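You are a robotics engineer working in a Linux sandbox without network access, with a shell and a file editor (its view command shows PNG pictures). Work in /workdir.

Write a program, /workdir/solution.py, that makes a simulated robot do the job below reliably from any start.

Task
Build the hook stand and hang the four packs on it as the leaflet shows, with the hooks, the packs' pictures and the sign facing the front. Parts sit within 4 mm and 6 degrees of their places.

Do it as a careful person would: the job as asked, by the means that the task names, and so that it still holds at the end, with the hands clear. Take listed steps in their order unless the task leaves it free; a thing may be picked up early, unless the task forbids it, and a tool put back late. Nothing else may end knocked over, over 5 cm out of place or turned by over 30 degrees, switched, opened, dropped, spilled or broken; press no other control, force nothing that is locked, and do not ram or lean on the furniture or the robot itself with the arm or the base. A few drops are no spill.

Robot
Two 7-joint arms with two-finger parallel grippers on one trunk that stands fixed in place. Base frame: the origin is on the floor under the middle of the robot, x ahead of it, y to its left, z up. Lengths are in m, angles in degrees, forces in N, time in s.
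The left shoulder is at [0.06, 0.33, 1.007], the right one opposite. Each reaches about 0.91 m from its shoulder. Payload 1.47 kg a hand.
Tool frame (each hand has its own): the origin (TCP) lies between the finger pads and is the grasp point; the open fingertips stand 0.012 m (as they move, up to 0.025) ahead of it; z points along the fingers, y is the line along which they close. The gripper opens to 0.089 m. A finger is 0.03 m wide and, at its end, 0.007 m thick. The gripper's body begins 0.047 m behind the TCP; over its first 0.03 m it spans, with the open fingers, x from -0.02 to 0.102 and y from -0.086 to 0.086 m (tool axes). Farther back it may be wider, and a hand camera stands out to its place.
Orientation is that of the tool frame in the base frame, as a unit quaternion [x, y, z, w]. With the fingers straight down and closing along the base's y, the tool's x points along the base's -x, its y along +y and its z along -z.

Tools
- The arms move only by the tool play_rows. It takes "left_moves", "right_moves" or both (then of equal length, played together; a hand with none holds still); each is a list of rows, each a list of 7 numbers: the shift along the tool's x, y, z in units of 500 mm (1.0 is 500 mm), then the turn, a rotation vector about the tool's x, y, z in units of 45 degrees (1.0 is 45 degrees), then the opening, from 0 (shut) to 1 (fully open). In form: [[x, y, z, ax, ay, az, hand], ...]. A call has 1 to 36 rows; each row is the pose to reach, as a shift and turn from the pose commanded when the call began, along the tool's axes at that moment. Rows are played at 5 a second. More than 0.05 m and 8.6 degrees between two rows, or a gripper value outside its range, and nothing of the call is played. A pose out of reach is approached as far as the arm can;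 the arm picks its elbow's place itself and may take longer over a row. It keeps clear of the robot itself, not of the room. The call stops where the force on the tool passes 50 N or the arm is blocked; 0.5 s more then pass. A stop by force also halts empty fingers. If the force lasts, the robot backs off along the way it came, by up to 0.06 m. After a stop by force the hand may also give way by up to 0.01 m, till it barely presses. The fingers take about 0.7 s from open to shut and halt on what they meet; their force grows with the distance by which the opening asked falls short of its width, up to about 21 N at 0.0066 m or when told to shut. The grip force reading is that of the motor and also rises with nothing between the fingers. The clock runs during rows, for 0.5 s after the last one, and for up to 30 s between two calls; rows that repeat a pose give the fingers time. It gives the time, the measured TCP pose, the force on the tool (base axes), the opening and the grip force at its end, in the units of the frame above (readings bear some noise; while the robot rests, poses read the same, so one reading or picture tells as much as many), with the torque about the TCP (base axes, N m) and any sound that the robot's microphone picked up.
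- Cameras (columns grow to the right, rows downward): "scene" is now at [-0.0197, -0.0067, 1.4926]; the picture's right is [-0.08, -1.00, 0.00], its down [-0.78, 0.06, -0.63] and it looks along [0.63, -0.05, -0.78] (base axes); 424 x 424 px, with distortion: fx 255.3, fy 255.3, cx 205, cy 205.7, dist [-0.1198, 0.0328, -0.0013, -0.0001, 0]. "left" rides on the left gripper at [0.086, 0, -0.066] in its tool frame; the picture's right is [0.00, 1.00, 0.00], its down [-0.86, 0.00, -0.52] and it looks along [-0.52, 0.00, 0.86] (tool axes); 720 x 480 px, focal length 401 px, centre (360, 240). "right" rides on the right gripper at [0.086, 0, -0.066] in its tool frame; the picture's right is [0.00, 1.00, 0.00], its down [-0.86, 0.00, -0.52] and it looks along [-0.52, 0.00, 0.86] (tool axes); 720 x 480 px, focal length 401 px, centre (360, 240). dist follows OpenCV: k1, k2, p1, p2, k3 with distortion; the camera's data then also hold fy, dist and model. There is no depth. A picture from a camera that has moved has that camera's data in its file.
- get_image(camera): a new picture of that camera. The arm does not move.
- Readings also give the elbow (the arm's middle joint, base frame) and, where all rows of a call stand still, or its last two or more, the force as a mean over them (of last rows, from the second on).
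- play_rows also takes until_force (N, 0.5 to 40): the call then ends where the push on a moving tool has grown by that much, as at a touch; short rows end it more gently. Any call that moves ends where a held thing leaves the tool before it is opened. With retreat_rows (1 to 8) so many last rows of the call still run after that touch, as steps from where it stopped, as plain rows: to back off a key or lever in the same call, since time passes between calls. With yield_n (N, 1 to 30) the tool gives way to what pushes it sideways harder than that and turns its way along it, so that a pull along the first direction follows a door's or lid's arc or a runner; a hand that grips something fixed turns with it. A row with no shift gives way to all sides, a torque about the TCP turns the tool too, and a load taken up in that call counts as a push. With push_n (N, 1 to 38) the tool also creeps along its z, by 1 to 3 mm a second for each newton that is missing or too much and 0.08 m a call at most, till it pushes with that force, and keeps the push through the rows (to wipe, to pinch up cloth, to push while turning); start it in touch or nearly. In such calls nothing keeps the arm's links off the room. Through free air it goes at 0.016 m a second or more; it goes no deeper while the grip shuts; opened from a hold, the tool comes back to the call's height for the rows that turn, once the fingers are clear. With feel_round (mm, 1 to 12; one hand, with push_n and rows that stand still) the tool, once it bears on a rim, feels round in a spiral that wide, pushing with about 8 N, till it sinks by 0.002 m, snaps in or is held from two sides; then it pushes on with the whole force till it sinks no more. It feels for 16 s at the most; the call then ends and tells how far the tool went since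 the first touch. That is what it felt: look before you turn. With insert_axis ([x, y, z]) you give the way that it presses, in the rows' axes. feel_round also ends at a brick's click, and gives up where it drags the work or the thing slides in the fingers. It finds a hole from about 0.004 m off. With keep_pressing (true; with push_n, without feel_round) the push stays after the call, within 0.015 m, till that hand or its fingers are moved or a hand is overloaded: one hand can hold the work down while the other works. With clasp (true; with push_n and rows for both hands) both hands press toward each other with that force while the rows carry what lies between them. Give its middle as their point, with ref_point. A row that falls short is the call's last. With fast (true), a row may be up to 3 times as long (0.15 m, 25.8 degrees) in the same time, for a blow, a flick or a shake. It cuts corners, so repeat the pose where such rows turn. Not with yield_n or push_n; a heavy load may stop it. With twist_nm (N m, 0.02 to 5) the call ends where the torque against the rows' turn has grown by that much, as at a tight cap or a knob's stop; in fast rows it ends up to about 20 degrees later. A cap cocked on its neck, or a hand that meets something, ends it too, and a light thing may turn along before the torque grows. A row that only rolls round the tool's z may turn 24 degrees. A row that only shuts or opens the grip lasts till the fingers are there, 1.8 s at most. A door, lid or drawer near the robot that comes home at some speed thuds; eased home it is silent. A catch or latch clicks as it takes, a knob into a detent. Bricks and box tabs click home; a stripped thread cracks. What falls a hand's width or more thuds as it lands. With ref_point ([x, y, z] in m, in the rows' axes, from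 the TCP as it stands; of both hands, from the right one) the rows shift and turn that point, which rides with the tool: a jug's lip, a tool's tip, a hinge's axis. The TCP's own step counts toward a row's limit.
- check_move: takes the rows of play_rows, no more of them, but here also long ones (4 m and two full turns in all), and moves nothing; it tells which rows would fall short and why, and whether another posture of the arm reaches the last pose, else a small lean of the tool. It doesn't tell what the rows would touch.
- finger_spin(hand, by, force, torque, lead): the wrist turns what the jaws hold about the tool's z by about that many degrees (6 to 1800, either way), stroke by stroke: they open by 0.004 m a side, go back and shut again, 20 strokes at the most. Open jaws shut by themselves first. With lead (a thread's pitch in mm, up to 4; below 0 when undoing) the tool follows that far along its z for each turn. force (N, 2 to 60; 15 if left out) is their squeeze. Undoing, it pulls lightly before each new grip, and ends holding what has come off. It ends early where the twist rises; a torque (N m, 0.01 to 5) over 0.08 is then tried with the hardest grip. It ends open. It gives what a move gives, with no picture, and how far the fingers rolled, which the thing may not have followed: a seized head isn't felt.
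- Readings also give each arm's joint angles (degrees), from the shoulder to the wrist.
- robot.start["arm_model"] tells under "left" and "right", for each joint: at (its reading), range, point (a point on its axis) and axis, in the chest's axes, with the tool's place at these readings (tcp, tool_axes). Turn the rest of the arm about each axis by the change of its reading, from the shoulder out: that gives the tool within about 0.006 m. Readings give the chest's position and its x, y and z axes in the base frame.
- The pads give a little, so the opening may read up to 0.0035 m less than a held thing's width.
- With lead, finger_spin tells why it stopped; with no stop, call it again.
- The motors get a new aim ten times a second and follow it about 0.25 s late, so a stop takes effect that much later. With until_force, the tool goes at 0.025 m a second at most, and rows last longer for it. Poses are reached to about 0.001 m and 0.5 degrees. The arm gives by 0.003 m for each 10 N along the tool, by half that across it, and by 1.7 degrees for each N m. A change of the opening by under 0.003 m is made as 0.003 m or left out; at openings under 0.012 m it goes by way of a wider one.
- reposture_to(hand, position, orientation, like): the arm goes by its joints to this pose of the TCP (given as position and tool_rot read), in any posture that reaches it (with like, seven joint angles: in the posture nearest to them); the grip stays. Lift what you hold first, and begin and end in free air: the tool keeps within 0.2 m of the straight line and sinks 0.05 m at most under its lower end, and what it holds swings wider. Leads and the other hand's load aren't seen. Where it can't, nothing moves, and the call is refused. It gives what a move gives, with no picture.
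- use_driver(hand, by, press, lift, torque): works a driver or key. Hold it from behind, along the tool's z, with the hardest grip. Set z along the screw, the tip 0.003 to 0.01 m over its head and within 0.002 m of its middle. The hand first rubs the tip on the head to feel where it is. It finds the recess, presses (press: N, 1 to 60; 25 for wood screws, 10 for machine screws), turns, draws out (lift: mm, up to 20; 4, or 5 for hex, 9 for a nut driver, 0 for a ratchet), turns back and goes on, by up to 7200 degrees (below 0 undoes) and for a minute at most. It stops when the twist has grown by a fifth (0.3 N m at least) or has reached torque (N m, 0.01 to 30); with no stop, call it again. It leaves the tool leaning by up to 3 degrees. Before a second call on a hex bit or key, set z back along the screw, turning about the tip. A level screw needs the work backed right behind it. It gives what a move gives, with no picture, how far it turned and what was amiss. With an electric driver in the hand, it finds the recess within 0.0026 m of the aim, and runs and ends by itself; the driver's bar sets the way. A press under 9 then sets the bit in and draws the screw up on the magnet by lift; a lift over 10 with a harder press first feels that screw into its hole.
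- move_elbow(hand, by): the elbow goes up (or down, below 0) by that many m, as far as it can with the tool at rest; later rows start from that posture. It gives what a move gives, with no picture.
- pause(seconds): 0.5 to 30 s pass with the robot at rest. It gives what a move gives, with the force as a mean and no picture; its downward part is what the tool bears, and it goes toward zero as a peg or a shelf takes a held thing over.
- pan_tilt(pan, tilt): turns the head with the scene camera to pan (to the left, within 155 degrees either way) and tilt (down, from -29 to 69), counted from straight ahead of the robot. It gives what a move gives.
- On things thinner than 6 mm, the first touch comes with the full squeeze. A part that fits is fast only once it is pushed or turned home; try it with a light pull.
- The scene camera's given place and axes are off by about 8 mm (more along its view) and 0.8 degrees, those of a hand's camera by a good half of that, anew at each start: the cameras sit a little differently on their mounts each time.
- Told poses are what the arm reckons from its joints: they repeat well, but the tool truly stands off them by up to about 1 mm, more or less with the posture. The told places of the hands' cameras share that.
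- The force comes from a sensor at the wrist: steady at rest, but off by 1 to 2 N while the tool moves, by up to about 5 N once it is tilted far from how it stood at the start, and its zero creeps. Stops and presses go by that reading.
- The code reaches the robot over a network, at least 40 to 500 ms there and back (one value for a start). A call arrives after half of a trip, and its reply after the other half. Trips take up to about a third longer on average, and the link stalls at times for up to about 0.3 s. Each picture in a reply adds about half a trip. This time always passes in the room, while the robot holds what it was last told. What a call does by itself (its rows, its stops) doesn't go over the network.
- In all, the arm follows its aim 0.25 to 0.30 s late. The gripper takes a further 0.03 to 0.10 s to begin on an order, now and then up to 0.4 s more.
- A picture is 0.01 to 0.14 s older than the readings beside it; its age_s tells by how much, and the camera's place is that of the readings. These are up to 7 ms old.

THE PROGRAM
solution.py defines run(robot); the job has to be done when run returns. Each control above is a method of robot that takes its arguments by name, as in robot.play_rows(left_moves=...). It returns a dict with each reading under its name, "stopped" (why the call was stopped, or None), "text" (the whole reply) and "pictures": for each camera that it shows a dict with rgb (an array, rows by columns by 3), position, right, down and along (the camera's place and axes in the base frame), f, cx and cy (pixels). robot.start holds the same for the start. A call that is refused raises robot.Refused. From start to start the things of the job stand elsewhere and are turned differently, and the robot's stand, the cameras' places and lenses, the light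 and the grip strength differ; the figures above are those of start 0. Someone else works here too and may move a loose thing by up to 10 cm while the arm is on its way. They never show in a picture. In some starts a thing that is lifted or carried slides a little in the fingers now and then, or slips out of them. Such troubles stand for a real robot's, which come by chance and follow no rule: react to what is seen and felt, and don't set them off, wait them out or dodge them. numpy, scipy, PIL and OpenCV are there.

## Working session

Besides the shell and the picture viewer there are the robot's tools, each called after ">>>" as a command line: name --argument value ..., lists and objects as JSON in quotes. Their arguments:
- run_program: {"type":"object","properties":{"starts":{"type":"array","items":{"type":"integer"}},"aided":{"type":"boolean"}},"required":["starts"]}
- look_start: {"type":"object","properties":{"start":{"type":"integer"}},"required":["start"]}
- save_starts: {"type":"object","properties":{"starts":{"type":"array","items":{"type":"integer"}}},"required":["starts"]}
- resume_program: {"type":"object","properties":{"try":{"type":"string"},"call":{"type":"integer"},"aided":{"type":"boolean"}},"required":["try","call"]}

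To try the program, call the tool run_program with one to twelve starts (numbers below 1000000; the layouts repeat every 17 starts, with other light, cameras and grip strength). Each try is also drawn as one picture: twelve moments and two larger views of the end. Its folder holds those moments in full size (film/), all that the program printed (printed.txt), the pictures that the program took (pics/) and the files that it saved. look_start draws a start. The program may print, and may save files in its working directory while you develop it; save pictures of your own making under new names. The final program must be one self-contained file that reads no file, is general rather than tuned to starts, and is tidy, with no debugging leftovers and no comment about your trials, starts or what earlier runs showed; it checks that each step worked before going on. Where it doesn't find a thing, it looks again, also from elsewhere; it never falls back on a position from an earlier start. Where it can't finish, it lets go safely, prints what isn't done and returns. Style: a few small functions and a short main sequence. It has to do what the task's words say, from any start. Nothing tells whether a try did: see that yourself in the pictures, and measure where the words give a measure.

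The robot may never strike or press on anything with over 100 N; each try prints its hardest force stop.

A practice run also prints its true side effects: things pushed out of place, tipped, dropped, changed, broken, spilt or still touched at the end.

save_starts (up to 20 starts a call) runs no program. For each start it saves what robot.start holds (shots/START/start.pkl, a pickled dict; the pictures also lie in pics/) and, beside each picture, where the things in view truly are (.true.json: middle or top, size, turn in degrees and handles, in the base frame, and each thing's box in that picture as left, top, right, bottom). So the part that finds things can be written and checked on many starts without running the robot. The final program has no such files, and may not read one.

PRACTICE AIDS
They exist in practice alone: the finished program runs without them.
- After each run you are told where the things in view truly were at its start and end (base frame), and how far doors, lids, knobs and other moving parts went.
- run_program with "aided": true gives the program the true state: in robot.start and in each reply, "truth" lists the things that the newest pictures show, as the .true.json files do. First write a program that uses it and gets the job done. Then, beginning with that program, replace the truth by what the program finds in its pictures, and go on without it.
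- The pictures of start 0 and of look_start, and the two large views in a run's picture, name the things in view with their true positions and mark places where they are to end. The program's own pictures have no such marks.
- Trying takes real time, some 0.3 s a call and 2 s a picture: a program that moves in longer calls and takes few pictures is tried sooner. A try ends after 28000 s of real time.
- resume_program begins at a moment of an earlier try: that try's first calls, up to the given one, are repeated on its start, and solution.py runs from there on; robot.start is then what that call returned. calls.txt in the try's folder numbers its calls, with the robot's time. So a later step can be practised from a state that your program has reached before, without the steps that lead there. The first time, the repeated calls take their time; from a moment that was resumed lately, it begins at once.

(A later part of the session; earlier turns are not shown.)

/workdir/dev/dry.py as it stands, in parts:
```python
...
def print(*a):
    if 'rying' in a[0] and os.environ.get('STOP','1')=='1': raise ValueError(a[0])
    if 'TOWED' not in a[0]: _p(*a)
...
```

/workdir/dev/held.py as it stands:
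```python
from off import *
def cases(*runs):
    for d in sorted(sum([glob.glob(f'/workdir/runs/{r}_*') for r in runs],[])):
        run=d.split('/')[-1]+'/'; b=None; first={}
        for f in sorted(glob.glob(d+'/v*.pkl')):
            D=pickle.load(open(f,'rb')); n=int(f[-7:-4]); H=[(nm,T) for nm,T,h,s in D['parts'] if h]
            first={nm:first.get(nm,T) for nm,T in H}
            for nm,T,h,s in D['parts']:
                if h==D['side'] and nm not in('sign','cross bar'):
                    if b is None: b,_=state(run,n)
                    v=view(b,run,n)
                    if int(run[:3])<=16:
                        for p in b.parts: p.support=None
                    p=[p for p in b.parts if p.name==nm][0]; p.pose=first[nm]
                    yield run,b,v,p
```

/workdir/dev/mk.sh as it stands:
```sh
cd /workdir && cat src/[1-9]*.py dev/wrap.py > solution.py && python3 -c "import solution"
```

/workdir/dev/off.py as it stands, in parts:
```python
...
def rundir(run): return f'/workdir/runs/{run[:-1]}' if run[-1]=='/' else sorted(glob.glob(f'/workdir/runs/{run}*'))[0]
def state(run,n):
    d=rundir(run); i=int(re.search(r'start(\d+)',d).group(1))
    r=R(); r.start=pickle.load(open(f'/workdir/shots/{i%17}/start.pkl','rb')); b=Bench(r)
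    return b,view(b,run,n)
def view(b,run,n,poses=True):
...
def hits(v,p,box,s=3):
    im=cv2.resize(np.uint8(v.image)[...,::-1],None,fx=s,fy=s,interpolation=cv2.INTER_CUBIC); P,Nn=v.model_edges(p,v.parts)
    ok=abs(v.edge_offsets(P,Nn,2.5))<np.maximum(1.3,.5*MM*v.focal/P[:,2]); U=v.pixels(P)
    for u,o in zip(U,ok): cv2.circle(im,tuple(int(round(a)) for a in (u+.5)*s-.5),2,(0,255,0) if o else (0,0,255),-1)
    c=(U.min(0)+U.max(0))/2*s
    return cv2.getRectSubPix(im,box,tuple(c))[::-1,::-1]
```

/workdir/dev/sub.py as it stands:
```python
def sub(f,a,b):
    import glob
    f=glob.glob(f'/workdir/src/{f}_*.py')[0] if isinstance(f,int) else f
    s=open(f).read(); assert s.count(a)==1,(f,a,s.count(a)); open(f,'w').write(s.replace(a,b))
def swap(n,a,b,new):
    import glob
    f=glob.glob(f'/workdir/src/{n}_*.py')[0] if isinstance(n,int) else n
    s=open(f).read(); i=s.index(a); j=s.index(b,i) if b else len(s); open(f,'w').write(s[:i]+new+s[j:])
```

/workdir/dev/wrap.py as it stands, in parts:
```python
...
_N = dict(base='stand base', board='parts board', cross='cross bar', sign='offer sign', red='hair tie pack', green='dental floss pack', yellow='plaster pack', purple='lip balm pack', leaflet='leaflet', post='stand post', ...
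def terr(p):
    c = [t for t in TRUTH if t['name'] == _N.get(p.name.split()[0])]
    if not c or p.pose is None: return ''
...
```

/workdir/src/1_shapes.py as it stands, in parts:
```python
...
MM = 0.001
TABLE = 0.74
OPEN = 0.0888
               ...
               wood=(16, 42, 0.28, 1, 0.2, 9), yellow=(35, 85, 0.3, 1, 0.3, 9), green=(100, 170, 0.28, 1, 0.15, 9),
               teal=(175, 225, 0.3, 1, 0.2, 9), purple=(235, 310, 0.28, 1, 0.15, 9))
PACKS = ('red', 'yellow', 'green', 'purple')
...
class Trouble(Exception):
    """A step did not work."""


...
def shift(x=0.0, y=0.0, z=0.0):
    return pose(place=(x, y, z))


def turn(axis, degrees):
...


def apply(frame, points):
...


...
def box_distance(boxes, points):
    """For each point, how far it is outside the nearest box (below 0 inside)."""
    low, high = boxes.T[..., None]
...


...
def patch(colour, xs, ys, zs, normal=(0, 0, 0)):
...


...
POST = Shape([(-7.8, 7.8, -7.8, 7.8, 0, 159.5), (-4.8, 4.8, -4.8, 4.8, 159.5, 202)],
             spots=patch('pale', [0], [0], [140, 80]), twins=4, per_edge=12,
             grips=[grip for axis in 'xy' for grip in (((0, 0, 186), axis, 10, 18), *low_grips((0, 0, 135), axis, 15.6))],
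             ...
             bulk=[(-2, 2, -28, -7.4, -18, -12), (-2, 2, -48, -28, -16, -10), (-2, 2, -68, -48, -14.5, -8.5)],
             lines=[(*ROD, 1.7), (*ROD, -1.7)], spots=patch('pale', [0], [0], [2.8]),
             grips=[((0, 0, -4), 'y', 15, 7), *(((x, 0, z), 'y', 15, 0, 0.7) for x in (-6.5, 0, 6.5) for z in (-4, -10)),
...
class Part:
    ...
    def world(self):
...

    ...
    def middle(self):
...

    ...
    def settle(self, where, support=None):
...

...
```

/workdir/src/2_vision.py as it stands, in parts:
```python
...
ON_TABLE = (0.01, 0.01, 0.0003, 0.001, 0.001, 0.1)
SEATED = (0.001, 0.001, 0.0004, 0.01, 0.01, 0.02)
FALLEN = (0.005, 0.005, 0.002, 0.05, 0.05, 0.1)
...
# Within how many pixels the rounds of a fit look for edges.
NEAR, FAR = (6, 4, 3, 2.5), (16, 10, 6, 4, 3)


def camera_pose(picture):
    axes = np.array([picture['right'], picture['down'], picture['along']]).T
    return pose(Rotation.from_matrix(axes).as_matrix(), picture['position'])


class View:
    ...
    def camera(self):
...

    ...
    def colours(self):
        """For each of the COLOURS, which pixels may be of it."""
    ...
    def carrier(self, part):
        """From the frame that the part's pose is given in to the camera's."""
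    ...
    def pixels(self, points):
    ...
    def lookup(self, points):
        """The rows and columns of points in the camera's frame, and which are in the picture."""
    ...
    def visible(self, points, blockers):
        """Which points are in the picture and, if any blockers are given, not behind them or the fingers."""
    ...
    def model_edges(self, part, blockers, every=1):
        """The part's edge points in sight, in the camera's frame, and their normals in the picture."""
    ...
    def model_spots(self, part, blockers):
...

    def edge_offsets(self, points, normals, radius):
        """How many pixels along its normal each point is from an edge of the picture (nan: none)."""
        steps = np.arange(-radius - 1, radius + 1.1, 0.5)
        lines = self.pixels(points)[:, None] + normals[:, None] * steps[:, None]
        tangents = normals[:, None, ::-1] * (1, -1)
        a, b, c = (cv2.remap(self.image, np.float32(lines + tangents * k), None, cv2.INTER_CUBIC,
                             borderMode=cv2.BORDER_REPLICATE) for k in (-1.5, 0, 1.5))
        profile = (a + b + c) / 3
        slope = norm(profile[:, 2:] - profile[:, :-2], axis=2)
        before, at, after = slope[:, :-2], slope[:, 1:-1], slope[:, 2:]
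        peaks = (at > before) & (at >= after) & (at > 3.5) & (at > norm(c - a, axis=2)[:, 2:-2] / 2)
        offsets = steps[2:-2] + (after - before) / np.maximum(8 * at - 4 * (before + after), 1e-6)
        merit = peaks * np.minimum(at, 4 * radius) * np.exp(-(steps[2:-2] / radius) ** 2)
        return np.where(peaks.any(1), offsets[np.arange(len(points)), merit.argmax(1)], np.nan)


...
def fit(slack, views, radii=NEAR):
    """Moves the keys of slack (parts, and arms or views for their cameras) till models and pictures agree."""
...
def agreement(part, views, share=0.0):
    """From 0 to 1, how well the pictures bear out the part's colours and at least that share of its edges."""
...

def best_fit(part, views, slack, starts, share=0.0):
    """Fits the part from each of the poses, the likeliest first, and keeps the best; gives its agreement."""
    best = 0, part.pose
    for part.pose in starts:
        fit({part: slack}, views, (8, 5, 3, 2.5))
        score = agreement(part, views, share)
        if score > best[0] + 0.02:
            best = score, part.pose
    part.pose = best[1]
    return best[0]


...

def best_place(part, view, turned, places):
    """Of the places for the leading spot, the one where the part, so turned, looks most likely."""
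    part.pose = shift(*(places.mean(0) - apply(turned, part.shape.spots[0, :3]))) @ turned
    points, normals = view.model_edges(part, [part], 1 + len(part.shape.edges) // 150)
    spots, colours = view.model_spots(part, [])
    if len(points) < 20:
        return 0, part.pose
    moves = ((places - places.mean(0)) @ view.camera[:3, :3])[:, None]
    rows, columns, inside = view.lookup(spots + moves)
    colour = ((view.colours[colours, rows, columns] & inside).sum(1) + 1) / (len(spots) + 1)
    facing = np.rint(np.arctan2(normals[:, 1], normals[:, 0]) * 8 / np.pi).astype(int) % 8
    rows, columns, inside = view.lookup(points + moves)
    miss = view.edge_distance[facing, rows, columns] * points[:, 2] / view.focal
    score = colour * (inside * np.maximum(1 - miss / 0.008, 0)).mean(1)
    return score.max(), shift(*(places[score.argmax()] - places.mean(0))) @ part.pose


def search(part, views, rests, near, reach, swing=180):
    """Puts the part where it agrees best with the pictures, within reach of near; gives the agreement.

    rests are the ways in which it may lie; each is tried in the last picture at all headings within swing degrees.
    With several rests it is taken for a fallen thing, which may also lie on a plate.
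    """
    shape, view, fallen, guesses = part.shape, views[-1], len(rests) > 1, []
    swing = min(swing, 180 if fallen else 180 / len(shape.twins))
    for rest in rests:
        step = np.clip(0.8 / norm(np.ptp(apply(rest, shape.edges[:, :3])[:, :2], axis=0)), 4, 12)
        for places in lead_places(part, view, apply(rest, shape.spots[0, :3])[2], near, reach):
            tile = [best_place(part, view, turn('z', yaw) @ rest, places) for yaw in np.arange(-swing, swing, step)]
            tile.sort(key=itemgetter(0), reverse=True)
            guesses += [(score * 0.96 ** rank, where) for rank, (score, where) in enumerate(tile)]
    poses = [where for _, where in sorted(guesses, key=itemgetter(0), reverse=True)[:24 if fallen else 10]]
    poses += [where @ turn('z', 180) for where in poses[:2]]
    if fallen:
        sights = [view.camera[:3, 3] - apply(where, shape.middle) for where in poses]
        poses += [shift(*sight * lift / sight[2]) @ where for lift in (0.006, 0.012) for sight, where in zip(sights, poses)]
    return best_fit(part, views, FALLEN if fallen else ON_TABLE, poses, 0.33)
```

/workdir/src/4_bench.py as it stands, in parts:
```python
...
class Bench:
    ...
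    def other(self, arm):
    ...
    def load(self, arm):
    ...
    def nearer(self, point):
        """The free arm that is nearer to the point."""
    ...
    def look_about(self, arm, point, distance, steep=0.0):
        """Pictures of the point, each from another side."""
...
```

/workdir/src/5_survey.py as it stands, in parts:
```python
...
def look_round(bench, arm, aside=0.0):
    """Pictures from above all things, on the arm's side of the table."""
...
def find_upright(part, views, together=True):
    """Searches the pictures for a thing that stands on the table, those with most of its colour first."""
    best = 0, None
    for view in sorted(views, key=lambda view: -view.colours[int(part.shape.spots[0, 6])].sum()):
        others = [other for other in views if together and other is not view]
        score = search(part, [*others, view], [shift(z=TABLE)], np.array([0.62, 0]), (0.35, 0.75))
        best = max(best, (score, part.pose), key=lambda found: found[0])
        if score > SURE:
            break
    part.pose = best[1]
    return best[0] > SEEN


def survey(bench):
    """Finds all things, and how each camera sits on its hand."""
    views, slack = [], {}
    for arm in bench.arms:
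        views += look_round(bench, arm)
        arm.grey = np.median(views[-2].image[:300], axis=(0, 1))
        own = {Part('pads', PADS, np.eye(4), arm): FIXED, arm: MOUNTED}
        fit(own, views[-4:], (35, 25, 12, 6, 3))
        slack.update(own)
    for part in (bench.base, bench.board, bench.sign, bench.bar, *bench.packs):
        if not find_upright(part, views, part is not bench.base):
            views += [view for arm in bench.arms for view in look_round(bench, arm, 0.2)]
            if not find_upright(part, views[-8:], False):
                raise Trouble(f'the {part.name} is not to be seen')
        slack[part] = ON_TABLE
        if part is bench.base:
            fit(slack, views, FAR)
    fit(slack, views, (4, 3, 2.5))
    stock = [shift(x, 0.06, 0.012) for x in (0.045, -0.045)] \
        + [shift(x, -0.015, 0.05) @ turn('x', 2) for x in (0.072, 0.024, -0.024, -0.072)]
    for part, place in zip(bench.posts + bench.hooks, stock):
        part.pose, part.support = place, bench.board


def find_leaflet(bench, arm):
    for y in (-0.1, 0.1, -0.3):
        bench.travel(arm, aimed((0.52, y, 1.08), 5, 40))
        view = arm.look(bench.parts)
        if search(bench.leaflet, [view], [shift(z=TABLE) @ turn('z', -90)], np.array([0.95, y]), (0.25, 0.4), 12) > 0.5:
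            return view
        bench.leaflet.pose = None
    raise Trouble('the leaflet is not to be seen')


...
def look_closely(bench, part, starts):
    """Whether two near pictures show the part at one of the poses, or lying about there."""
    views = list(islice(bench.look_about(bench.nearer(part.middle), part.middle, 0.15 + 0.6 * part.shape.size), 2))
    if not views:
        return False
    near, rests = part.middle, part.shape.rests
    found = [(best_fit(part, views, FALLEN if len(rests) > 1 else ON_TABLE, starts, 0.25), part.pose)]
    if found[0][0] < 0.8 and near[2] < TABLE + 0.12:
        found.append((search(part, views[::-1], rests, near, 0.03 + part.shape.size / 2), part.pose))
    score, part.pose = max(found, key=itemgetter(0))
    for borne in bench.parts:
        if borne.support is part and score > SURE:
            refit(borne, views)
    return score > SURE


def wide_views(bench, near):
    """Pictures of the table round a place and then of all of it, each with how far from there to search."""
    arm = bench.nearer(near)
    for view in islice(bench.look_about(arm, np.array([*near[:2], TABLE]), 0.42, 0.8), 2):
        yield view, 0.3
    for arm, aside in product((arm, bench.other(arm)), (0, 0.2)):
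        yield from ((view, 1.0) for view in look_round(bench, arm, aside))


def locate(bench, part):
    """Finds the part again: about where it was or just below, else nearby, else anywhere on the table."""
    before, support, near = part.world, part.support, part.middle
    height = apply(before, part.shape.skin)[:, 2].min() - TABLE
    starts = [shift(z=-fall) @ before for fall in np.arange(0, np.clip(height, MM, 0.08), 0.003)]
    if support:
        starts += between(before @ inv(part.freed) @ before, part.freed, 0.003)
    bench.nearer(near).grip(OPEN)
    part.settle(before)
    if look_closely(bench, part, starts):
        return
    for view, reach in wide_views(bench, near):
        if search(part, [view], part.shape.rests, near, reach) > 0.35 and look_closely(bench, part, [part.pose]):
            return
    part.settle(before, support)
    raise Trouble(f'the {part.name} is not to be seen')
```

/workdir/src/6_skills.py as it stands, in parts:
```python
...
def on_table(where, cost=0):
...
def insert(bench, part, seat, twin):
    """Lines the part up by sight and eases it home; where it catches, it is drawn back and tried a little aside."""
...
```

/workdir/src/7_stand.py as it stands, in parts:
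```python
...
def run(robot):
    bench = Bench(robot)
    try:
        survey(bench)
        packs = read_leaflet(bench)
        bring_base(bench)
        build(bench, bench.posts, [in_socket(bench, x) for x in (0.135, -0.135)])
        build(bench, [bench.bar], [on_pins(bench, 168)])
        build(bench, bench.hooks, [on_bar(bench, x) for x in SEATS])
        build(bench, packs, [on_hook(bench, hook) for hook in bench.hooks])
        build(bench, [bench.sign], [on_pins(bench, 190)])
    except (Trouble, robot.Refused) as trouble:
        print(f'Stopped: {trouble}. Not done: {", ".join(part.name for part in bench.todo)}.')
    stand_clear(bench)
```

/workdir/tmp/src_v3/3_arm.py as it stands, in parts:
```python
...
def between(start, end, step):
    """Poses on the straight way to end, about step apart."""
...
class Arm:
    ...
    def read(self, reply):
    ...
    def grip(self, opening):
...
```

```bash
cd /workdir && grep -v '^ *$' runs/023_start26/printed.txt | head -16 | sed 's/  */ /g' | cut -c1-140; sed -i 's/int(f\[-7:-4\])/int(re.search(r"v(\\d+).pkl",f).group(1))/g' dev/held.py dev/hist.py; cat dev/hist.py; cat > tmp/x.py <<'E'
import sys; sys.path.insert(0,'/workdir/dev')
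from off import *
run='023_start26'; ims=[]
for n in map(int,re.findall(r'v(\d+) fit post 1',open(rundir(run)+'/printed.txt').read())[:2]):
    b,v=state(run,n); p=b.posts[0]; fit({p:SEATED},[v]); P,c=v.model_spots(p,v.parts); r=v.lookup(P)[:2]
    print(n,terr(p),agreement(p,[v]),cv2.cvtColor(v.image/v.arm.grey,cv2.COLOR_RGB2HSV)[r].round(2).tolist(),v.arm.grey); ims.append(hits(v,p,(400,700),2))
cv2.imwrite('/workdir/tmp/a.png',np.hstack(ims))
E
python3 tmp/x.py
```

```text
TOW 0.56 [] []
#32 PLAN post 1 left w 10 at [ -0. 0. 192.9] tilt 0 cam [-1. 0. -0.] cost 0.0 cpu 29
 v37 fit post 1 moved [0. 0. 0.][ 0. -0. 0.] agree 0.41 err [ 0.1 1.2 -0.4] yaw 0.3 tilt 0.1/0 UNSEEN
Trying again: the post 1 is not where it was.
#37 LOCATE board
 v44 best board 2 0.81 [490.3 347.5 765. ] err [ 0.3 1.5 -0. ] yaw 0.2 tilt 0.1/0 cpu 30
 v44 fit post 1 moved [-0. -0.1 0.3][-0. 0.1 0.7] agree 0.61 err [-0.5 0.4 0.2] yaw 0.9 tilt 0.2/0 
 v44 fit post 2 moved [0. 0.4 0.5][ 0.2 -0.1 -0.4] agree 0.68 err [0.7 0.8 0.5] yaw -0.1 tilt 0.1/0 
 v44 fit hook 1 moved [ 0.4 -0.2 0.1][-0.2 0.2 -0.7] agree 0.94 err [0.3 0.9 0.4] yaw -0.4 tilt 1.8/1 
 v44 fit hook 2 moved [ 0.1 -0.3 0.1][-0.2 0.2 -0.5] agree 0.95 err [-0.2 1.5 0.5] yaw -0.3 tilt 1.8/1 
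 v44 fit hook 3 moved [-0.1 -0.2 0.2][-0.3 0.1 -0.5] agree 0.94 err [0.2 1.1 0.7] yaw -0.2 tilt 1.7/1 
 v44 fit hook 4 moved [-0.3 -0.2 0.1][-0.1 0.1 -0.2] agree 0.83 err [0.7 1.6 0.6] yaw 0.0 tilt 1.9/1 
 #44 located, moved [ 0.9 -0.2 0.3][-0. -0. -0.] err [ 0.3 1.5 -0. ] yaw 0.2 tilt 0.1/0
#44 LOCATE post 1
 v51 best post 1 2 0.56 [532.8 285.7 854.1] err [-0.2 0.7 1.1] yaw 0.3 tilt 0.1/0 cpu 32
 v48 best post 1 2 0.56 [532.9 285.3 854. ] err [-0.1 0.3 1. ] yaw 2.1 tilt 0.1/0 cpu 37
import sys,glob,pickle,numpy as np
d=glob.glob(f'/workdir/runs/{sys.argv[1]}*')[0]; last=None
for f in sorted(glob.glob(d+'/v*.pkl'),key=lambda f:int(f.split('/v')[-1][:-4])):
    D=pickle.load(open(f,'rb')); T=[(np.rint(np.array(t['centre'])*1000).astype(int).tolist(),t['yaw'],t['tilt']) for t in D['truth'] if sys.argv[2] in t['name']]
    if T and T!=last: print(f.split('/')[-1][:-4],T); last=T
37 err [-0.1  0.4 -0.3] yaw 0.9 tilt 0.5/0 0.41724137931034483 [[28.389999389648438, 0.4000000059604645, 0.7400000095367432], [30.489999771118164, 0.5, 0.7699999809265137]] [125. 121. 110.]
44 err [-0.4  0.5 -0.4] yaw 0.8 tilt 0.3/0 0.6971428571428572 [[21.170000076293945, 0.05999999865889549, 0.800000011920929], [26.440000534057617, 0.23999999463558197, 0.8199999928474426]] [125. 121. 110.]
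```

View /workdir/tmp/a.png

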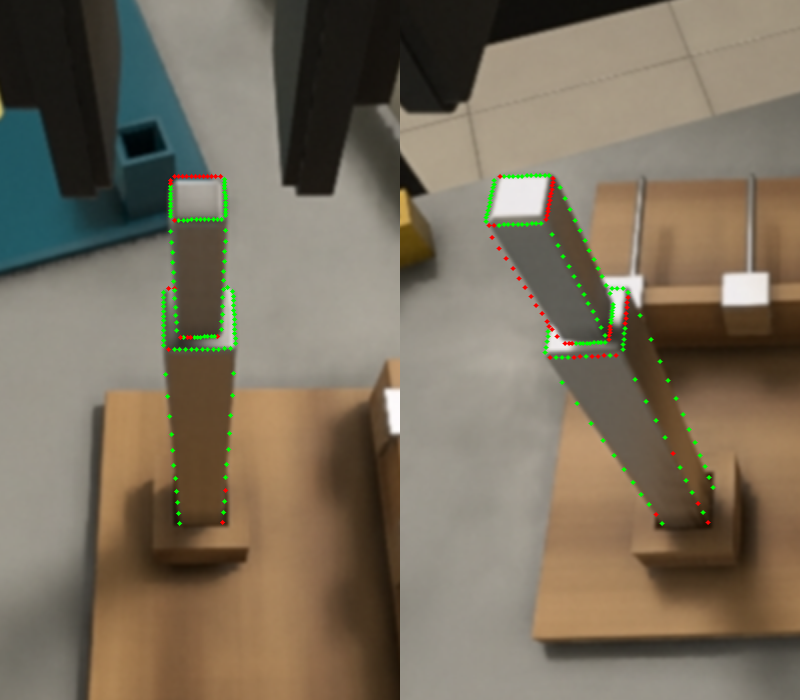

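```bash
cd /workdir && for r in 023_start26 023_start28; do echo == $r; grep -B2 'located, moved\|^DROP' runs/$r/printed.txt | grep 'best hook\|^DROP\|best post\|best cross\|best green' | awk '/DROP/||/ 2 0\./' | sed 's/  */ /g; s/ cpu.*//; s/\.[0-9]\?\([] ]\)/\1/g' | awk '{k=$0; sub(/^ v[0-9]+/,"",k); if(!(seen[k]++)) print}' | cut -c1-80 | tail -n +3 | head -42; done; python3 dev/hist.py 023_start28 'display hook' | python3 -c "
import sys
o=[]
for l in sys.stdin:
    n,t=l.split(' ',1); t=eval(t); new=[x for x in t if x[0][2]<805 and not any(max(abs(a-b) for a,b in zip(x[0],y[0]))<3 for y in o)]
    if new: print(n,new)
    o+=new"
```

```text
== 023_start26
 v302 best post 1 2 0.23 [534 288 842] err [ 1 3 -10] yaw -0 tilt 3.9/0
 v299 best post 1 2 0.70 [532 285 852] err [-0 0 -0] yaw -1 tilt 0.3/0
 v322 best post 1 2 0.80 [532 285 852] err [-0 0 -0] yaw 1 tilt 0.5/0
 v342 best post 1 2 0.79 [532 285 853] err [-0 0 0] yaw 0 tilt 0.4/0
 v339 best post 1 2 0.80 [532 285 853] err [-0 0 0] yaw 1 tilt 0.4/0
 v362 best post 1 2 0.71 [532 285 853] err [-0 0 0] yaw 1 tilt 0.2/0
 v382 best post 1 2 0.77 [532 285 853] err [-0 0 0] yaw 1 tilt 0.5/0
 v379 best post 1 2 0.78 [532 285 853] err [-0 0 0] yaw 2 tilt 0.5/0
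 v402 best post 1 2 0.70 [532 285 853] err [-0 0 0] yaw 0 tilt 0.2/0
 v399 best post 1 2 0.69 [532 285 853] err [-0 0 0] yaw 1 tilt 0.2/0
DROP post 1 0.63 [521 206 934]
 v452 best post 1 2 0.78 [522 206 840] err [ 0 0 -0] yaw 0 tilt 0.1/0
 v449 best post 1 2 0.79 [522 206 842 ] err [0 0 1 ] yaw 0 tilt 0.1/0
DROP cross bar 0.37 [ 621 0 1037]
 v575 best cross bar 2 0.84 [620 4 758] err [0 0 0] yaw -0 tilt 2.1/2
DROP hook 3 0.00 [455 383 830]
 v744 best hook 3 2 0.47 [447 371 765] err [ -4 -4 -14] yaw -1 tilt 1.8/1
 v741 best hook 3 2 0.61 [450 375 769] err [ -1 -0 -10] yaw -0 tilt 6.1/1
 v915 best hook 3 2 0.48 [ 586 -228 778] err [ 162 -521 -1] yaw -95 tilt 88.3/2
 v912 best hook 3 2 0.67 [ 599 -229 789] err [ 175 -522 9] yaw 4 tilt 92.0/2
 v940 best hook 3 2 0.58 [ 671 -192 777] err [ 247 -485 -2] yaw -88 tilt 89.9/2
 v937 best hook 3 2 0.88 [ 684 -178 789] err [ 260 -471 9] yaw -177 tilt 92.9/2
 v1161 best hook 3 2 0.78 [ 685 -204 783] err [ 261 -497 3] yaw -79 tilt 88.6/2
 v1157 best hook 3 2 0.34 [ 690 -275 778] err [ 266 -568 -1] yaw 84 tilt 87.0/2
 v1250 best hook 3 2 0.34 [ 598 -229 777 ] err [ 174 -522 -3 ] yaw 0 tilt 90.5/2
 v1246 best hook 3 2 0.65 [ 599 -233 776] err [ 175 -526 -3] yaw -13 tilt 91.2/2
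 v1343 best hook 3 2 0.58 [ 568 -167 756] err [ 144 -460 -23] yaw 18 tilt 8.1/2
 v1338 best hook 3 2 0.69 [ 595 -134 754] err [ 171 -427 -25] yaw -73 tilt 9.6/2
DROP hook 4 0.05 [482 418 841]
 v1980 best hook 4 2 0.77 [ 684 -206 789] err [ 260 -499 9] yaw -79 tilt 92.1/2
 v1977 best hook 4 2 0.34 [ 682 -271 776] err [ 258 -564 -3] yaw 48 tilt 89.6/2
 v2059 best hook 4 2 0.81 [ 685 -204 783] err [ 261 -497 3] yaw -79 tilt 89.5/2
 v2107 best hook 4 2 0.40 [ 581 -256 790 ] err [ 157 -549 10 ] yaw -6 tilt 91.9/
 v2104 best hook 4 2 0.60 [ 601 -236 777] err [ 177 -529 -2] yaw 68 tilt 89.1/2
 v2266 best hook 4 2 0.20 [ 394 -124 758] err [ -29 -417 -21] yaw -24 tilt 9.2/2
 v2261 best hook 4 2 0.65 [381 -46 749 ] err [ -42 -339 -31 ] yaw 167 tilt 91.2/
 v2405 best hook 4 2 0.26 [455 394 766] err [ 3 18 -13] yaw -1 tilt 2.9/2
 v2402 best hook 4 2 0.60 [450 376 770] err [-1 0 -9] yaw 0 tilt 5.0/2
 v2429 best hook 4 2 0.46 [454 383 750] err [ 2 7 -29] yaw 1 tilt 4.4/2
 v2426 best hook 4 2 0.60 [434 334 764] err [ -4 -3 -15] yaw 1 tilt 4.6/3
 v2624 best hook 4 2 0.65 [ 681 -204 783] err [ 257 -497 3] yaw -170 tilt 94.7/2
 v2621 best hook 4 2 0.51 [ 712 -174 744] err [ 288 -467 -35] yaw -86 tilt 89.7/
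== 023_start28
 v59 best cross bar 2 0.77 [462 293 753 ] err [ 0 -0 -0 ] yaw -0 tilt 1.8/0
DROP post 1 0.37 [666 123 943]
 v156 best post 1 2 0.81 [663 126 840] err [ 0 -0 -0] yaw -2 tilt 0.3/0
DROP hook 1 0.00 [567 196 831 ]
 v265 best hook 1 2 0.71 [570 194 765] err [ 2 3 -14] yaw 2 tilt 0.5/2
 v261 best hook 1 2 0.50 [564 187 758] err [ -3 -3 -21] yaw -0 tilt 5.6/2
 v362 best hook 1 2 0.25 [580 182 762] err [ 12 -8 -17] yaw 4 tilt 7.6/2
 v357 best hook 1 2 0.77 [575 177 756] err [ 7 -13 -23] yaw 10 tilt 6.9/2
 v395 best hook 1 2 0.53 [572 184 765] err [ 4 -6 -14] yaw -0 tilt 3.8/2
 v390 best hook 1 2 0.65 [576 179 755 ] err [ 8 -11 -25 ] yaw -3 tilt 8.5/2
 v463 best hook 1 2 0.48 [578 192 766] err [ 10 1 -13] yaw 0 tilt 1.6/2
 v458 best hook 1 2 0.71 [575 177 756] err [ 7 -13 -23] yaw -0 tilt 5.8/2
 v500 best hook 1 2 0.49 [573 183 763] err [ 5 -7 -16] yaw 0 tilt 5.3/2
 v495 best hook 1 2 0.76 [577 176 750] err [ 9 -14 -29] yaw 1 tilt 7.5/2
 v563 best hook 1 2 0.22 [581 191 765 ] err [ 13 0 -15 ] yaw 3 tilt 6.5/2
 v558 best hook 1 2 0.63 [632 169 748] err [ 64 -21 -31] yaw 163 tilt 9.5/2
 v596 best hook 1 2 0.46 [571 184 766] err [ 3 -6 -13] yaw -1 tilt 3.0/2
 v591 best hook 1 2 0.79 [577 178 755] err [ 9 -12 -24] yaw -3 tilt 8.6/2
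 v629 best hook 1 2 0.56 [572 184 766] err [ 4 -6 -13] yaw -0 tilt 3.9/2
 v624 best hook 1 2 0.70 [576 177 755 ] err [ 8 -13 -25 ] yaw 0 tilt 6.8/2
v004 [([568, 341, 780], -90.0, 1), ([568, 293, 780], -90.0, 1), ([569, 245, 780], -90.0, 1), ([569, 197, 780], -90.0, 1)]
v253 [([568, 191, 780], -90.0, 2)]
v644 [([538, 424, 749], 7.0, 90), ([584, 430, 746], -53.0, 90), ([562, 242, 798], -97.0, 15)]
```

```bash
cd /workdir && cat > tmp/e.py <<'E'
exec(open('/workdir/dev/sub.py').read())
sub(1,"purple=(235, 310, 0.28, 1, 0.15, 9))","purple=(235, 310, 0.28, 1, 0.15, 9), mirror=(-35, 325, 0, 1, 0, 9))")
sub(1,"patch('pale', [0], [0], [140, 80])","patch('mirror', [0], [0], [160])")
sub(1,"spots=patch('pale', [0], [0], [2.8])","spots=patch('mirror', [0], [0], [-5])")
sub(2,'''    def edge_offsets(self''','''    def unexplained(self, known):
        """Which pixels are near a strong edge that is none of the known parts'."""
        edges = cv2.Canny(np.uint8(self.image), 30, 60, L2gradient=True)
        for part in known:
            for box in part.shape.opaque:
                corners = apply(self.carrier(part) @ part.pose, np.array(list(product(*box))))
                if corners[:, 2].min() > 0.02:
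                    cv2.polylines(edges, [np.int32(self.pixels(corners[ROUND_A_BOX]))], False, 0, 7)
        return cv2.blur(edges, (21, 21)) > 8

    def edge_offsets(self''')
sub(2,'''NEAR, FAR = (6, 4, 3, 2.5), (16, 10, 6, 4, 3)
''','''NEAR, FAR = (6, 4, 3, 2.5), (16, 10, 6, 4, 3)
ROUND_A_BOX = [0, 1, 3, 2, 0, 4, 5, 1, 5, 7, 3, 7, 6, 2, 6, 4]
''')
swap(2,"def best_fit(","def best_place(",'''def others(part, view):
    return [other for other in view.parts if other is not part and other.pose is not None]


def is_inside(part, things):
    points = apply(part.world, part.shape.edges[:, :3])
    return any(box_distance(thing.shape.boxes, apply(inv(thing.world), points)).min() < -2.5 * MM for thing in things)


def best_fit(part, views, slack, starts, share=0.0):
    """Fits the part from each of the poses, the likeliest first, and keeps the best; gives its agreement."""
    best = 0, part.pose
    for part.pose in starts:
        fit({part: slack}, views, (8, 5, 3, 2.5))
        score = agreement(part, views, share)
        if score > best[0] + 0.02 and not (slack is FALLEN and is_inside(part, others(part, views[0]))):
            best = score, part.pose
    part.pose = best[1]
    return best[0]


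def lead_places(part, view, mask, height, wanted):
    """Wanted places at that height where the part's leading spot may be, in tiles of 10 cm."""
    rows, columns = np.nonzero(mask)
    rays = np.c_[(np.c_[columns, rows] - view.centre) / view.focal, np.ones(len(rows))] @ view.camera[:3, :3].T
    rays = rays[rays[:, 2] < -0.05]
    places = view.camera[:2, 3] + rays[:, :2] * (height - view.camera[2, 3]) / rays[:, 2:]
    cells = np.unique(np.rint(places / 0.004) @ (1, 1j)) * 0.004
    places = np.c_[cells.real, cells.imag, np.full(len(cells), height)]
    places = places[wanted(places)]
    places = places[view.visible(apply(inv(view.camera), places + (0, 0, 0.012)), others(part, view))]
    tiles = np.rint(places[:, :2] / 0.1) @ (1, 1j)
    return [places[tiles == tile] for tile in np.unique(tiles)]


''')
swap(2,"def search(",None,'''def around(middle, reach):
    return lambda places: (abs(places[:, :2] - middle[:2]) < reach).all(1)


def likely_poses(part, view, rests, wanted, swing):
    """Scores and poses of the part at the table's height, the best first; those beside a better one count less."""
    shape, guesses = part.shape, []
    mask = view.colours[int(shape.spots[0, 6])] & (len(rests) == 1 or view.unexplained(others(part, view)))
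    for rest in rests:
        step = np.clip(0.8 / norm(np.ptp(apply(rest, shape.edges[:, :3])[:, :2], axis=0)), 4, 12)
        for places in lead_places(part, view, mask, apply(rest, shape.spots[0, :3])[2], wanted):
            tile = [best_place(part, view, turn('z', yaw) @ rest, places) for yaw in np.arange(-swing, swing, step)]
            guesses += [(score * 0.96 ** rank, where) for rank, (score, where) in enumerate(best_first(tile))]
    return best_first(guesses)


def best_first(guesses):
    return sorted(guesses, key=itemgetter(0), reverse=True)


def search(part, views, rests, wanted, swing=180):
    """Puts the part at the wanted place where it agrees best with the pictures; gives the agreement.

    rests are the ways in which it may lie; each is tried in the last picture at all headings within swing degrees.
    With several rests it is taken for a fallen thing, which may lie on another; the first picture tells how high.
    """
    fallen = len(rests) > 1
    guesses = likely_poses(part, views[-1], rests, wanted, swing if fallen else min(swing, 180 / len(part.shape.twins)))
    guesses = guesses[:40 if fallen else 10]
    for k, (score, where) in enumerate(guesses if fallen else ()):
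        spot = apply(where, part.shape.spots[0, :3])
        sight = views[-1].camera[:3, 3] - spot
        second, where = best_place(part, views[0], where, spot + np.outer(np.arange(0, 0.045, 0.002), sight / sight[2]))
        guesses[k] = score * second, where
    poses = [where for _, where in best_first(guesses)[:24]]
    poses += [where @ turn('z', 180) for where in poses[:2]]
    return best_fit(part, views, FALLEN if fallen else ON_TABLE, poses, 0.33 * len(views) if fallen else 0.33)
''')
sub(5,"np.array([0.62, 0]), (0.35, 0.75))","around((0.62, 0), (0.35, 0.75)))")
sub(5,"np.array([0.95, y]), (0.25, 0.4), 12)","around((0.95, y), (0.25, 0.4)), 12)")
sub(5,"starts, 0.25), part.pose)]","starts, 0.5), part.pose)]")
sub(5,"search(part, views[::-1], rests, near, 0.03 + part.shape.size / 2)","search(part, views[::-1], rests, around(near, 0.03 + part.shape.size / 2))")
sub(5,"each with how far from there to search","each with where to search in it")
sub(5,"        yield view, 0.3\n","        yield view, lambda places: around(near, 0.3)(places) & bench.on_table(places, 0)\n")
sub(5,"((view, 1.0) for view","((view, partial(bench.on_table, margin=0)) for view")
sub(5,"for view, reach in wide_views","for view, wanted in wide_views")
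sub(5,"part.shape.rests, near, reach)","part.shape.rests, wanted)")
E
python3 tmp/e.py; sh dev/mk.sh; cat > dev/found.py <<'E'
# offline test of the search on recorded pictures: found.py near|wide kind runs...
from off import *
mode,kind=sys.argv[1:3]
def stray(b,p):
    T=[t for t in S.TRUTH if t['name']==S._N[p.name.split()[0]]]
    return [t for t in T if all(norm(q.middle-t['centre'])>.006 for q in b.parts if q is not p and q.shape is p.shape)]
for run in sys.argv[3:]:
    txt=open(rundir(run)+'/printed.txt').read(); have=sorted(int(f.split('/v')[-1][:-4]) for f in glob.glob(rundir(run)+'/v*.pkl')); done=set(); cnt={}
    for n,nm,k in re.findall(r'v(\d+) best (.*?) ([12]) 0\.',txt):
        n=int(n)
        if kind not in nm or k!='21'[mode=='wide']: continue
        D=pickle.load(open(f'{rundir(run)}/v{n:03d}.pkl','rb'))
        if any(h for _,_,h,_ in D['parts']): continue
        key=(nm,tuple(np.round(D['picture']['position'],2)),str([np.round(t['centre'],2) for t in D['truth'] if kind in t['name']]))
        if key in done or n in done: continue
        done.add(key); b,v=state(run,n); p=[q for q in b.parts if q.name==nm][0]; t0=time.time(); T=stray(b,p)
        for q in b.hooks:
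            if q is not p and not any(norm(q.middle-t['centre'])<.006 for t in S.TRUTH) and not q.support: q.pose=None
        if mode=='near':
            m=have[have.index(n)-1]; done.add(m); w=view(b,run,m,False); view(b,run,n,False)
            if w.arm is not v.arm or abs(norm(w.camera[:3,3]-p.middle)-norm(v.camera[:3,3]-p.middle))>.02: continue
            T=[t for t in T if abs(p.middle-t['centre'])[:2].max()<.05]
        tag=(nm,str([np.round(t['centre'],2) for t in T])); cnt[tag]=cnt.get(tag,0)+1
        if cnt[tag]>4: continue
        if mode=='near': s=search(p,[v,w],p.shape.rests,around(p.middle,.03+p.shape.size/2))
        else: s=search(p,[v],p.shape.rests,partial(b.on_table,margin=0))
        t=min(T,key=lambda t:norm(p.middle-t['centre'])) if T else None
        print(run[-2:],n,nm,'%.2f'%s,'none there' if not t else 'err %.0f tilt %.0f/%d z %d'%(norm(p.middle-t['centre'])*1000,np.degrees(np.arccos(p.world[2,2])),t['tilt'],t['centre'][2]*1000),'%.0fs'%(time.time()-t0),flush=True)
E
cd dev; export OMP_NUM_THREADS=1; (timeout 550 python3 found.py near hook 021_start16 023_start28 023_start26 > ../tmp/f1 2>&1 &  timeout 550 python3 found.py wide hook 021_start16 023_start28 023_start26 > ../tmp/f2 2>&1; wait); paste <(cut -c1-52 ../tmp/f1) <(cut -c1-52 ../tmp/f2) | sed 's/hook /h/g'
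```

```text
16 233 h2 0.00 none there 0s	16 236 h2 0.91 err 15 tilt 91/90 z 746 13s
16 242 h2 0.75 err 2 tilt 90/90 z 746 2s	28 291 h1 0.68 err 59 tilt 7/2 z 780 11s
16 264 h2 0.81 err 1 tilt 90/90 z 746 2s	28 300 h1 0.80 err 47 tilt 89/2 z 780 11s
16 286 h2 0.85 err 1 tilt 92/90 z 746 2s	28 309 h1 0.70 err 340 tilt 7/2 z 780 17s
28 265 h1 0.77 err 1 tilt 4/2 z 780 2s	28 312 h1 0.46 err 83 tilt 7/2 z 780 9s
28 287 h1 0.40 err 14 tilt 168/2 z 780 2s	26 655 h3 0.70 err 437 tilt 7/1 z 780 8s
28 297 h1 0.45 none there 2s	26 664 h3 0.76 err 28 tilt 90/1 z 780 6s
28 306 h1 0.56 err 103 tilt 3/2 z 780 2s	26 673 h3 0.69 err 95 tilt 168/1 z 780 17s
28 324 h1 0.50 err 14 tilt 7/2 z 780 2s	26 676 h3 0.52 err 237 tilt 7/1 z 780 8s
28 330 h1 0.40 none there 2s	26 1823 h4 0.55 err 23 tilt 8/158 z 777 6s
28 336 h1 0.33 none there 2s	26 1832 h4 0.63 err 21 tilt 90/158 z 777 7s
28 430 h1 0.25 none there 1s	26 1841 h4 0.69 err 93 tilt 169/2 z 780 20s
26 652 h3 0.80 err 1 tilt 3/1 z 780 2s	26 1844 h4 0.58 err 75 tilt 8/2 z 780 8s
26 661 h3 0.36 none there 2s	
26 670 h3 0.37 none there 2s	
26 688 h3 0.00 err 47 tilt 90/1 z 780 3s	
26 694 h3 0.58 err 2 tilt 4/1 z 780 2s	
26 700 h3 0.37 none there 2s	
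26 707 h3 0.40 none there 2s	
26 732 h3 0.35 err 17 tilt 93/1 z 780 1s	
26 1820 h4 0.72 err 2 tilt 3/2 z 780 2s	
26 1829 h4 0.42 err 16 tilt 88/158 z 777 2s	
26 1838 h4 0.39 err 16 tilt 90/2 z 780 2s	
26 1856 h4 0.49 err 39 tilt 90/2 z 780 2s	
26 1862 h4 0.44 err 31 tilt 92/2 z 780 2s	
26 1873 h4 0.37 none there 1s	
26 1879 h4 0.46 none there 2s	
26 1909 h4 0.45 err 14 tilt 169/158 z 777 2s	
26 1934 h4 0.35 none there 2s	
26 1942 h4 0.34 none there 2s	
```

```bash
cd /workdir && cat > tmp/x.py <<'E'
import sys; sys.path.insert(0,'/workdir/dev')
from off import *
ims=[]
for run,n,nm in(('021_start16',236,'hook 2'),('023_start28',291,'hook 1'),('023_start26',673,'hook 3'),('023_start26',1823,'hook 4')):
    b,v=state(run,n); p=[q for q in b.parts if q.name==nm][0]; m=v.unexplained(others(p,v)); im=np.uint8(v.image[...,::-1]*np.where(m,1,.55)[...,None])
    for t in S.TRUTH:
        if 'hook' in t['name'] and all(norm(q.middle-t['centre'])>.005 for q in b.hooks if q is not p): cv2.circle(im,tuple(map(int,v.pixels(apply(inv(v.camera),np.array(t['centre']))))),45,(0,0,255),1)
    ims.append(cv2.resize(im[::-1,::-1],(540,360),interpolation=cv2.INTER_AREA))
cv2.imwrite('/workdir/tmp/a.png',np.vstack([np.hstack(ims[:2]),np.hstack(ims[2:])]))
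E
python3 tmp/x.py
```

```text
(no output)
```

View /workdir/tmp/a.png

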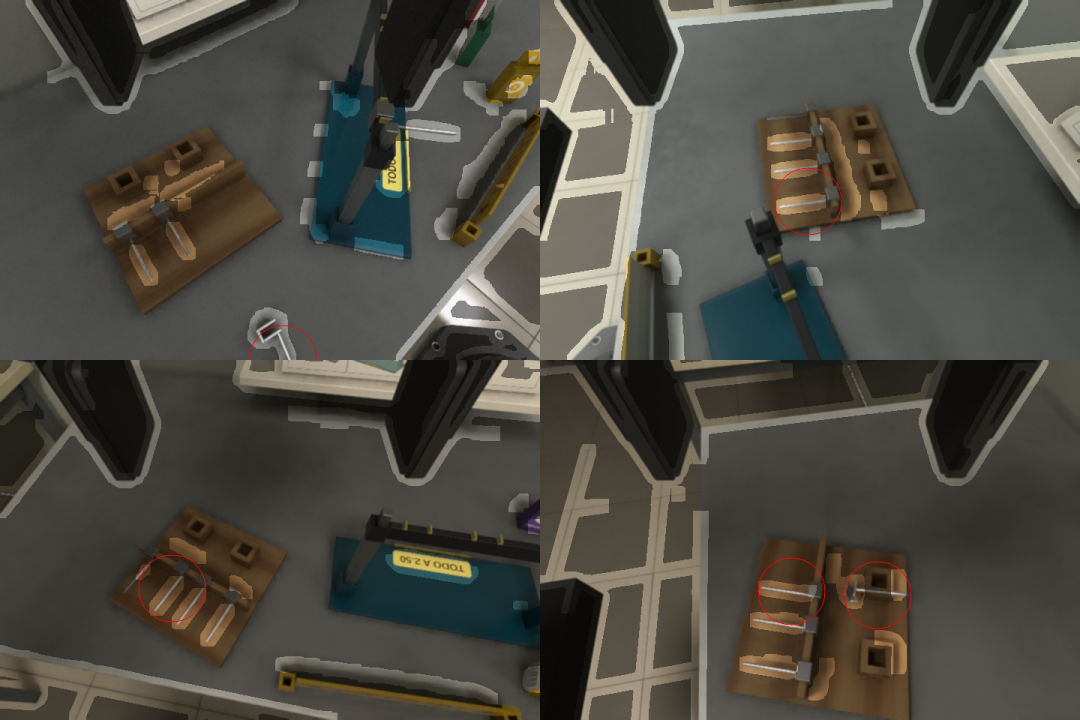

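```bash
cd /workdir && cat > tmp/e.py <<'E'
exec(open('/workdir/dev/sub.py').read())
sub(2,"            for box in part.shape.opaque:\n","            for box in part.shape.boxes:\n")
sub(2,"enumerate(guesses if fallen else ())","enumerate(guesses if fallen and len(views) > 1 else ())")
sub(1,'''    """A step did not work."""
''','''    """A step did not work, but may when it is tried again."""


class Lost(Exception):
    """A thing is nowhere to be seen."""
''')
swap(5,"def wide_views(",None,'''def wide_views(bench, near):
    """Pictures of the table round a place, each thrice over, and then of all of it."""
    arm = bench.nearer(near)
    for view in islice(bench.look_about(arm, np.array([*near[:2], TABLE]), 0.42, 0.8), 2):
        yield from [view] * 3
    for arm, aside in product((arm, bench.other(arm)), (0, 0.2)):
        yield from look_round(bench, arm, aside)


def locate(bench, part):
    """Finds the part again: about where it was or just below, else nearby, else anywhere on the table."""
    def untried(places):
        return bench.on_table(places, 0) & (sum(around(place, 0.05)(places) for place in tried[-3:]) == 0)

    before, support, near, tried = part.world, part.support, part.middle, []
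    height = apply(before, part.shape.skin)[:, 2].min() - TABLE
    starts = [shift(z=-fall) @ before for fall in np.arange(0, np.clip(height, MM, 0.08), 0.003)]
    if support:
        starts += between(before @ inv(part.freed) @ before, part.freed, 0.003)
    bench.nearer(near).grip(OPEN)
    part.settle(before)
    if look_closely(bench, part, starts):
        return
    for view in wide_views(bench, near):
        if search(part, [view], part.shape.rests, untried) > 0.35:
            tried.append(apply(part.pose, part.shape.spots[0, :3]))
            if look_closely(bench, part, [part.pose]):
                return
    part.settle(before, support)
    raise Lost(f'the {part.name} is not to be seen')
''')
sub(5,"                raise Trouble(f'the {part.name} is not to be seen')","                raise Lost(f'the {part.name} is not to be seen')")
sub(5,"raise Trouble('the leaflet is not to be seen')","raise Lost('the leaflet is not to be seen')")
sub(7,"except (Trouble, robot.Refused)","except (Trouble, Lost, robot.Refused)")
E
python3 tmp/e.py; sh dev/mk.sh; cd dev; export OMP_NUM_THREADS=1; timeout 550 python3 found.py wide hook 021_start16 023_start28 023_start26
```

```text
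16 236 hook 2 0.95 err 2 tilt 91/90 z 746 12s
28 291 hook 1 0.00 err 449 tilt 90/2 z 780 8s
28 300 hook 1 0.50 err 490 tilt 166/2 z 780 9s
28 309 hook 1 0.67 err 363 tilt 6/2 z 780 10s
28 312 hook 1 0.59 err 197 tilt 8/2 z 780 7s
26 655 hook 3 0.59 err 379 tilt 7/1 z 780 5s
26 664 hook 3 0.00 err 146 tilt 90/1 z 780 6s
26 673 hook 3 0.71 err 179 tilt 7/1 z 780 13s
26 676 hook 3 0.51 err 236 tilt 7/1 z 780 8s
26 1823 hook 4 0.00 err 458 tilt 90/158 z 777 6s
26 1832 hook 4 0.00 err 378 tilt 90/2 z 780 5s
26 1841 hook 4 0.74 err 542 tilt 89/158 z 777 14s
26 1844 hook 4 0.53 err 235 tilt 7/2 z 780 8s
26 2850 hook 2 0.81 err 2 tilt 90/90 z 746 5s
26 2941 hook 1 0.64 err 154 tilt 85/7 z 757 6s
26 2953 hook 1 0.00 err 62 tilt 90/158 z 777 8s
26 2956 hook 1 0.60 err 264 tilt 4/7 z 757 7s
26 2970 hook 1 0.73 err 234 tilt 89/7 z 757 13s
```

```bash
cd /workdir && cat > tmp/e.py <<'E'
exec(open('/workdir/dev/sub.py').read())
sub(2,'''def is_inside(part, things):
    points = apply(part.world, part.shape.edges[:, :3])
    return any(box_distance(thing.shape.boxes, apply(inv(thing.world), points)).min() < -2.5 * MM for thing in things)
''','''def is_possible(part, where, view):
    """Whether the part, at that pose, is outside all other things."""
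    return all(box_distance(other.shape.boxes, apply(inv(other.world) @ where, part.shape.edges[:, :3])).min() > -2.5 * MM
               for other in others(part, view))
''')
sub(2,"not (slack is FALLEN and is_inside(part, others(part, views[0])))","(slack is not FALLEN or is_possible(part, part.pose, views[0]))")
swap(2,"def search(",None,'''def raised(part, views, score, where):
    """A guess, moved up the last picture's line of sight till it is possible and the first picture bears it out."""
    spot = apply(where, part.shape.spots[0, :3])
    sight = views[-1].camera[:3, 3] - spot
    lifts = np.outer(np.arange(0, 0.045, 0.002), sight / sight[2])
    lifts = lifts[max((k for k in range(0, len(lifts), 2) if not is_possible(part, shift(*lifts[k]) @ where, views[0])), default=0):]
    second, where = best_place(part, views[0], where, spot + lifts[:None if len(views) > 1 else 3])
    return score * second, where


def search(part, views, rests, wanted, swing=180):
    """Puts the part at the wanted place where it agrees best with the pictures; gives the agreement.

    rests are the ways in which it may lie; each is tried in the last picture at all headings within swing degrees.
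    With several rests it is taken for a fallen thing, which may lie on another.
    """
    if len(rests) > 1:
        guesses = [raised(part, views, *guess) for guess in likely_poses(part, views[-1], rests, wanted, swing)[:40]]
        guesses, slack, share = best_first(guesses)[:24], FALLEN, 0.33 * len(views)
    else:
        guesses = likely_poses(part, views[-1], rests, wanted, min(swing, 180 / len(part.shape.twins)))
        guesses, slack, share = guesses[:10], ON_TABLE, 0.33
    poses = [where for _, where in guesses]
    return best_fit(part, views, slack, poses + [where @ turn('z', 180) for where in poses[:2]], share)
''')
E
python3 tmp/e.py; sh dev/mk.sh; cd dev; export OMP_NUM_THREADS=1; (timeout 550 python3 found.py near hook 021_start16 023_start28 023_start26 > ../tmp/f1 2>&1 &  timeout 550 python3 found.py wide hook 021_start16 023_start28 023_start26 > ../tmp/f2 2>&1; wait); paste <(grep -v '0\.[0-4]. none' ../tmp/f1 | cut -c1-52) <(cut -c1-52 ../tmp/f2) | sed 's/hook /h/g'
```

```text
16 242 h2 0.75 err 2 tilt 90/90 z 746 1s	16 236 h2 0.95 err 4 tilt 91/90 z 746 8s
16 264 h2 0.81 err 1 tilt 90/90 z 746 2s	28 291 h1 0.59 err 100 tilt 90/2 z 780 5s
16 286 h2 0.85 err 1 tilt 92/90 z 746 2s	28 300 h1 0.59 err 132 tilt 7/2 z 780 8s
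28 265 h1 0.77 err 2 tilt 6/2 z 780 1s	28 309 h1 0.66 err 360 tilt 4/2 z 780 8s
28 287 h1 0.70 err 1 tilt 5/2 z 780 1s	28 312 h1 0.62 err 45 tilt 8/2 z 780 6s
28 306 h1 0.29 err 21 tilt 6/2 z 780 1s	26 655 h3 0.70 err 119 tilt 92/1 z 780 5s
28 324 h1 0.50 err 14 tilt 7/2 z 780 1s	26 664 h3 0.66 err 13 tilt 90/1 z 780 5s
26 652 h3 0.80 err 1 tilt 3/1 z 780 2s	26 673 h3 0.73 err 92 tilt 167/1 z 780 10s
26 688 h3 0.41 err 40 tilt 90/1 z 780 1s	26 676 h3 0.52 err 237 tilt 7/1 z 780 5s
26 694 h3 0.41 err 33 tilt 89/1 z 780 2s	26 1823 h4 0.72 err 492 tilt 8/158 z 777 7s
26 732 h3 0.83 err 1 tilt 3/1 z 780 1s	26 1832 h4 0.72 err 17 tilt 9/2 z 780 7s
26 1820 h4 0.46 err 89 tilt 10/2 z 780 3s	26 1841 h4 0.79 err 146 tilt 91/2 z 780 15s
26 1829 h4 0.42 err 16 tilt 88/158 z 777 1s	26 1844 h4 0.64 err 55 tilt 8/158 z 777 7s
26 1838 h4 0.44 err 4 tilt 8/2 z 780 1s	26 2850 h2 0.81 err 2 tilt 90/90 z 746 5s
26 1856 h4 0.49 err 39 tilt 90/2 z 780 2s	26 2941 h1 0.64 err 157 tilt 85/7 z 757 37s
26 1862 h4 0.49 err 4 tilt 6/2 z 780 2s	
26 1909 h4 0.45 err 14 tilt 169/158 z 777 3s	
```

```bash
cd /workdir && cat > tmp/x.py <<'E'
import sys; sys.path.insert(0,'/workdir/dev')
from off import *
ims=[]
for run,n,nm in(('023_start26',655,'hook 3'),('023_start26',673,'hook 3'),('023_start26',1823,'hook 4'),('023_start26',1841,'hook 4'),('023_start26',2941,'hook 1')):
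    b,v=state(run,n); p=[q for q in b.parts if q.name==nm][0]; t=time.time(); s=search(p,[v],p.shape.rests,partial(b.on_table,margin=0)); print('%.2f'%s,len(v.model_edges(p,v.parts)[0]),len(p.shape.edges),'%.2f m'%norm(p.middle-v.camera[:3,3]),time.time()-t)
    ims.append(hits(v,p,(240,240),3))
cv2.imwrite('/workdir/tmp/a.png',np.hstack(ims))
E
python3 tmp/x.py
```

```text
0.70 148 244 0.34 m 6.9652791023254395
0.73 158 244 0.43 m 16.138710975646973
0.72 101 244 0.74 m 7.507854461669922
0.79 96 244 0.42 m 16.6833438873291
0.57 167 244 0.40 m 10.851840734481812
```

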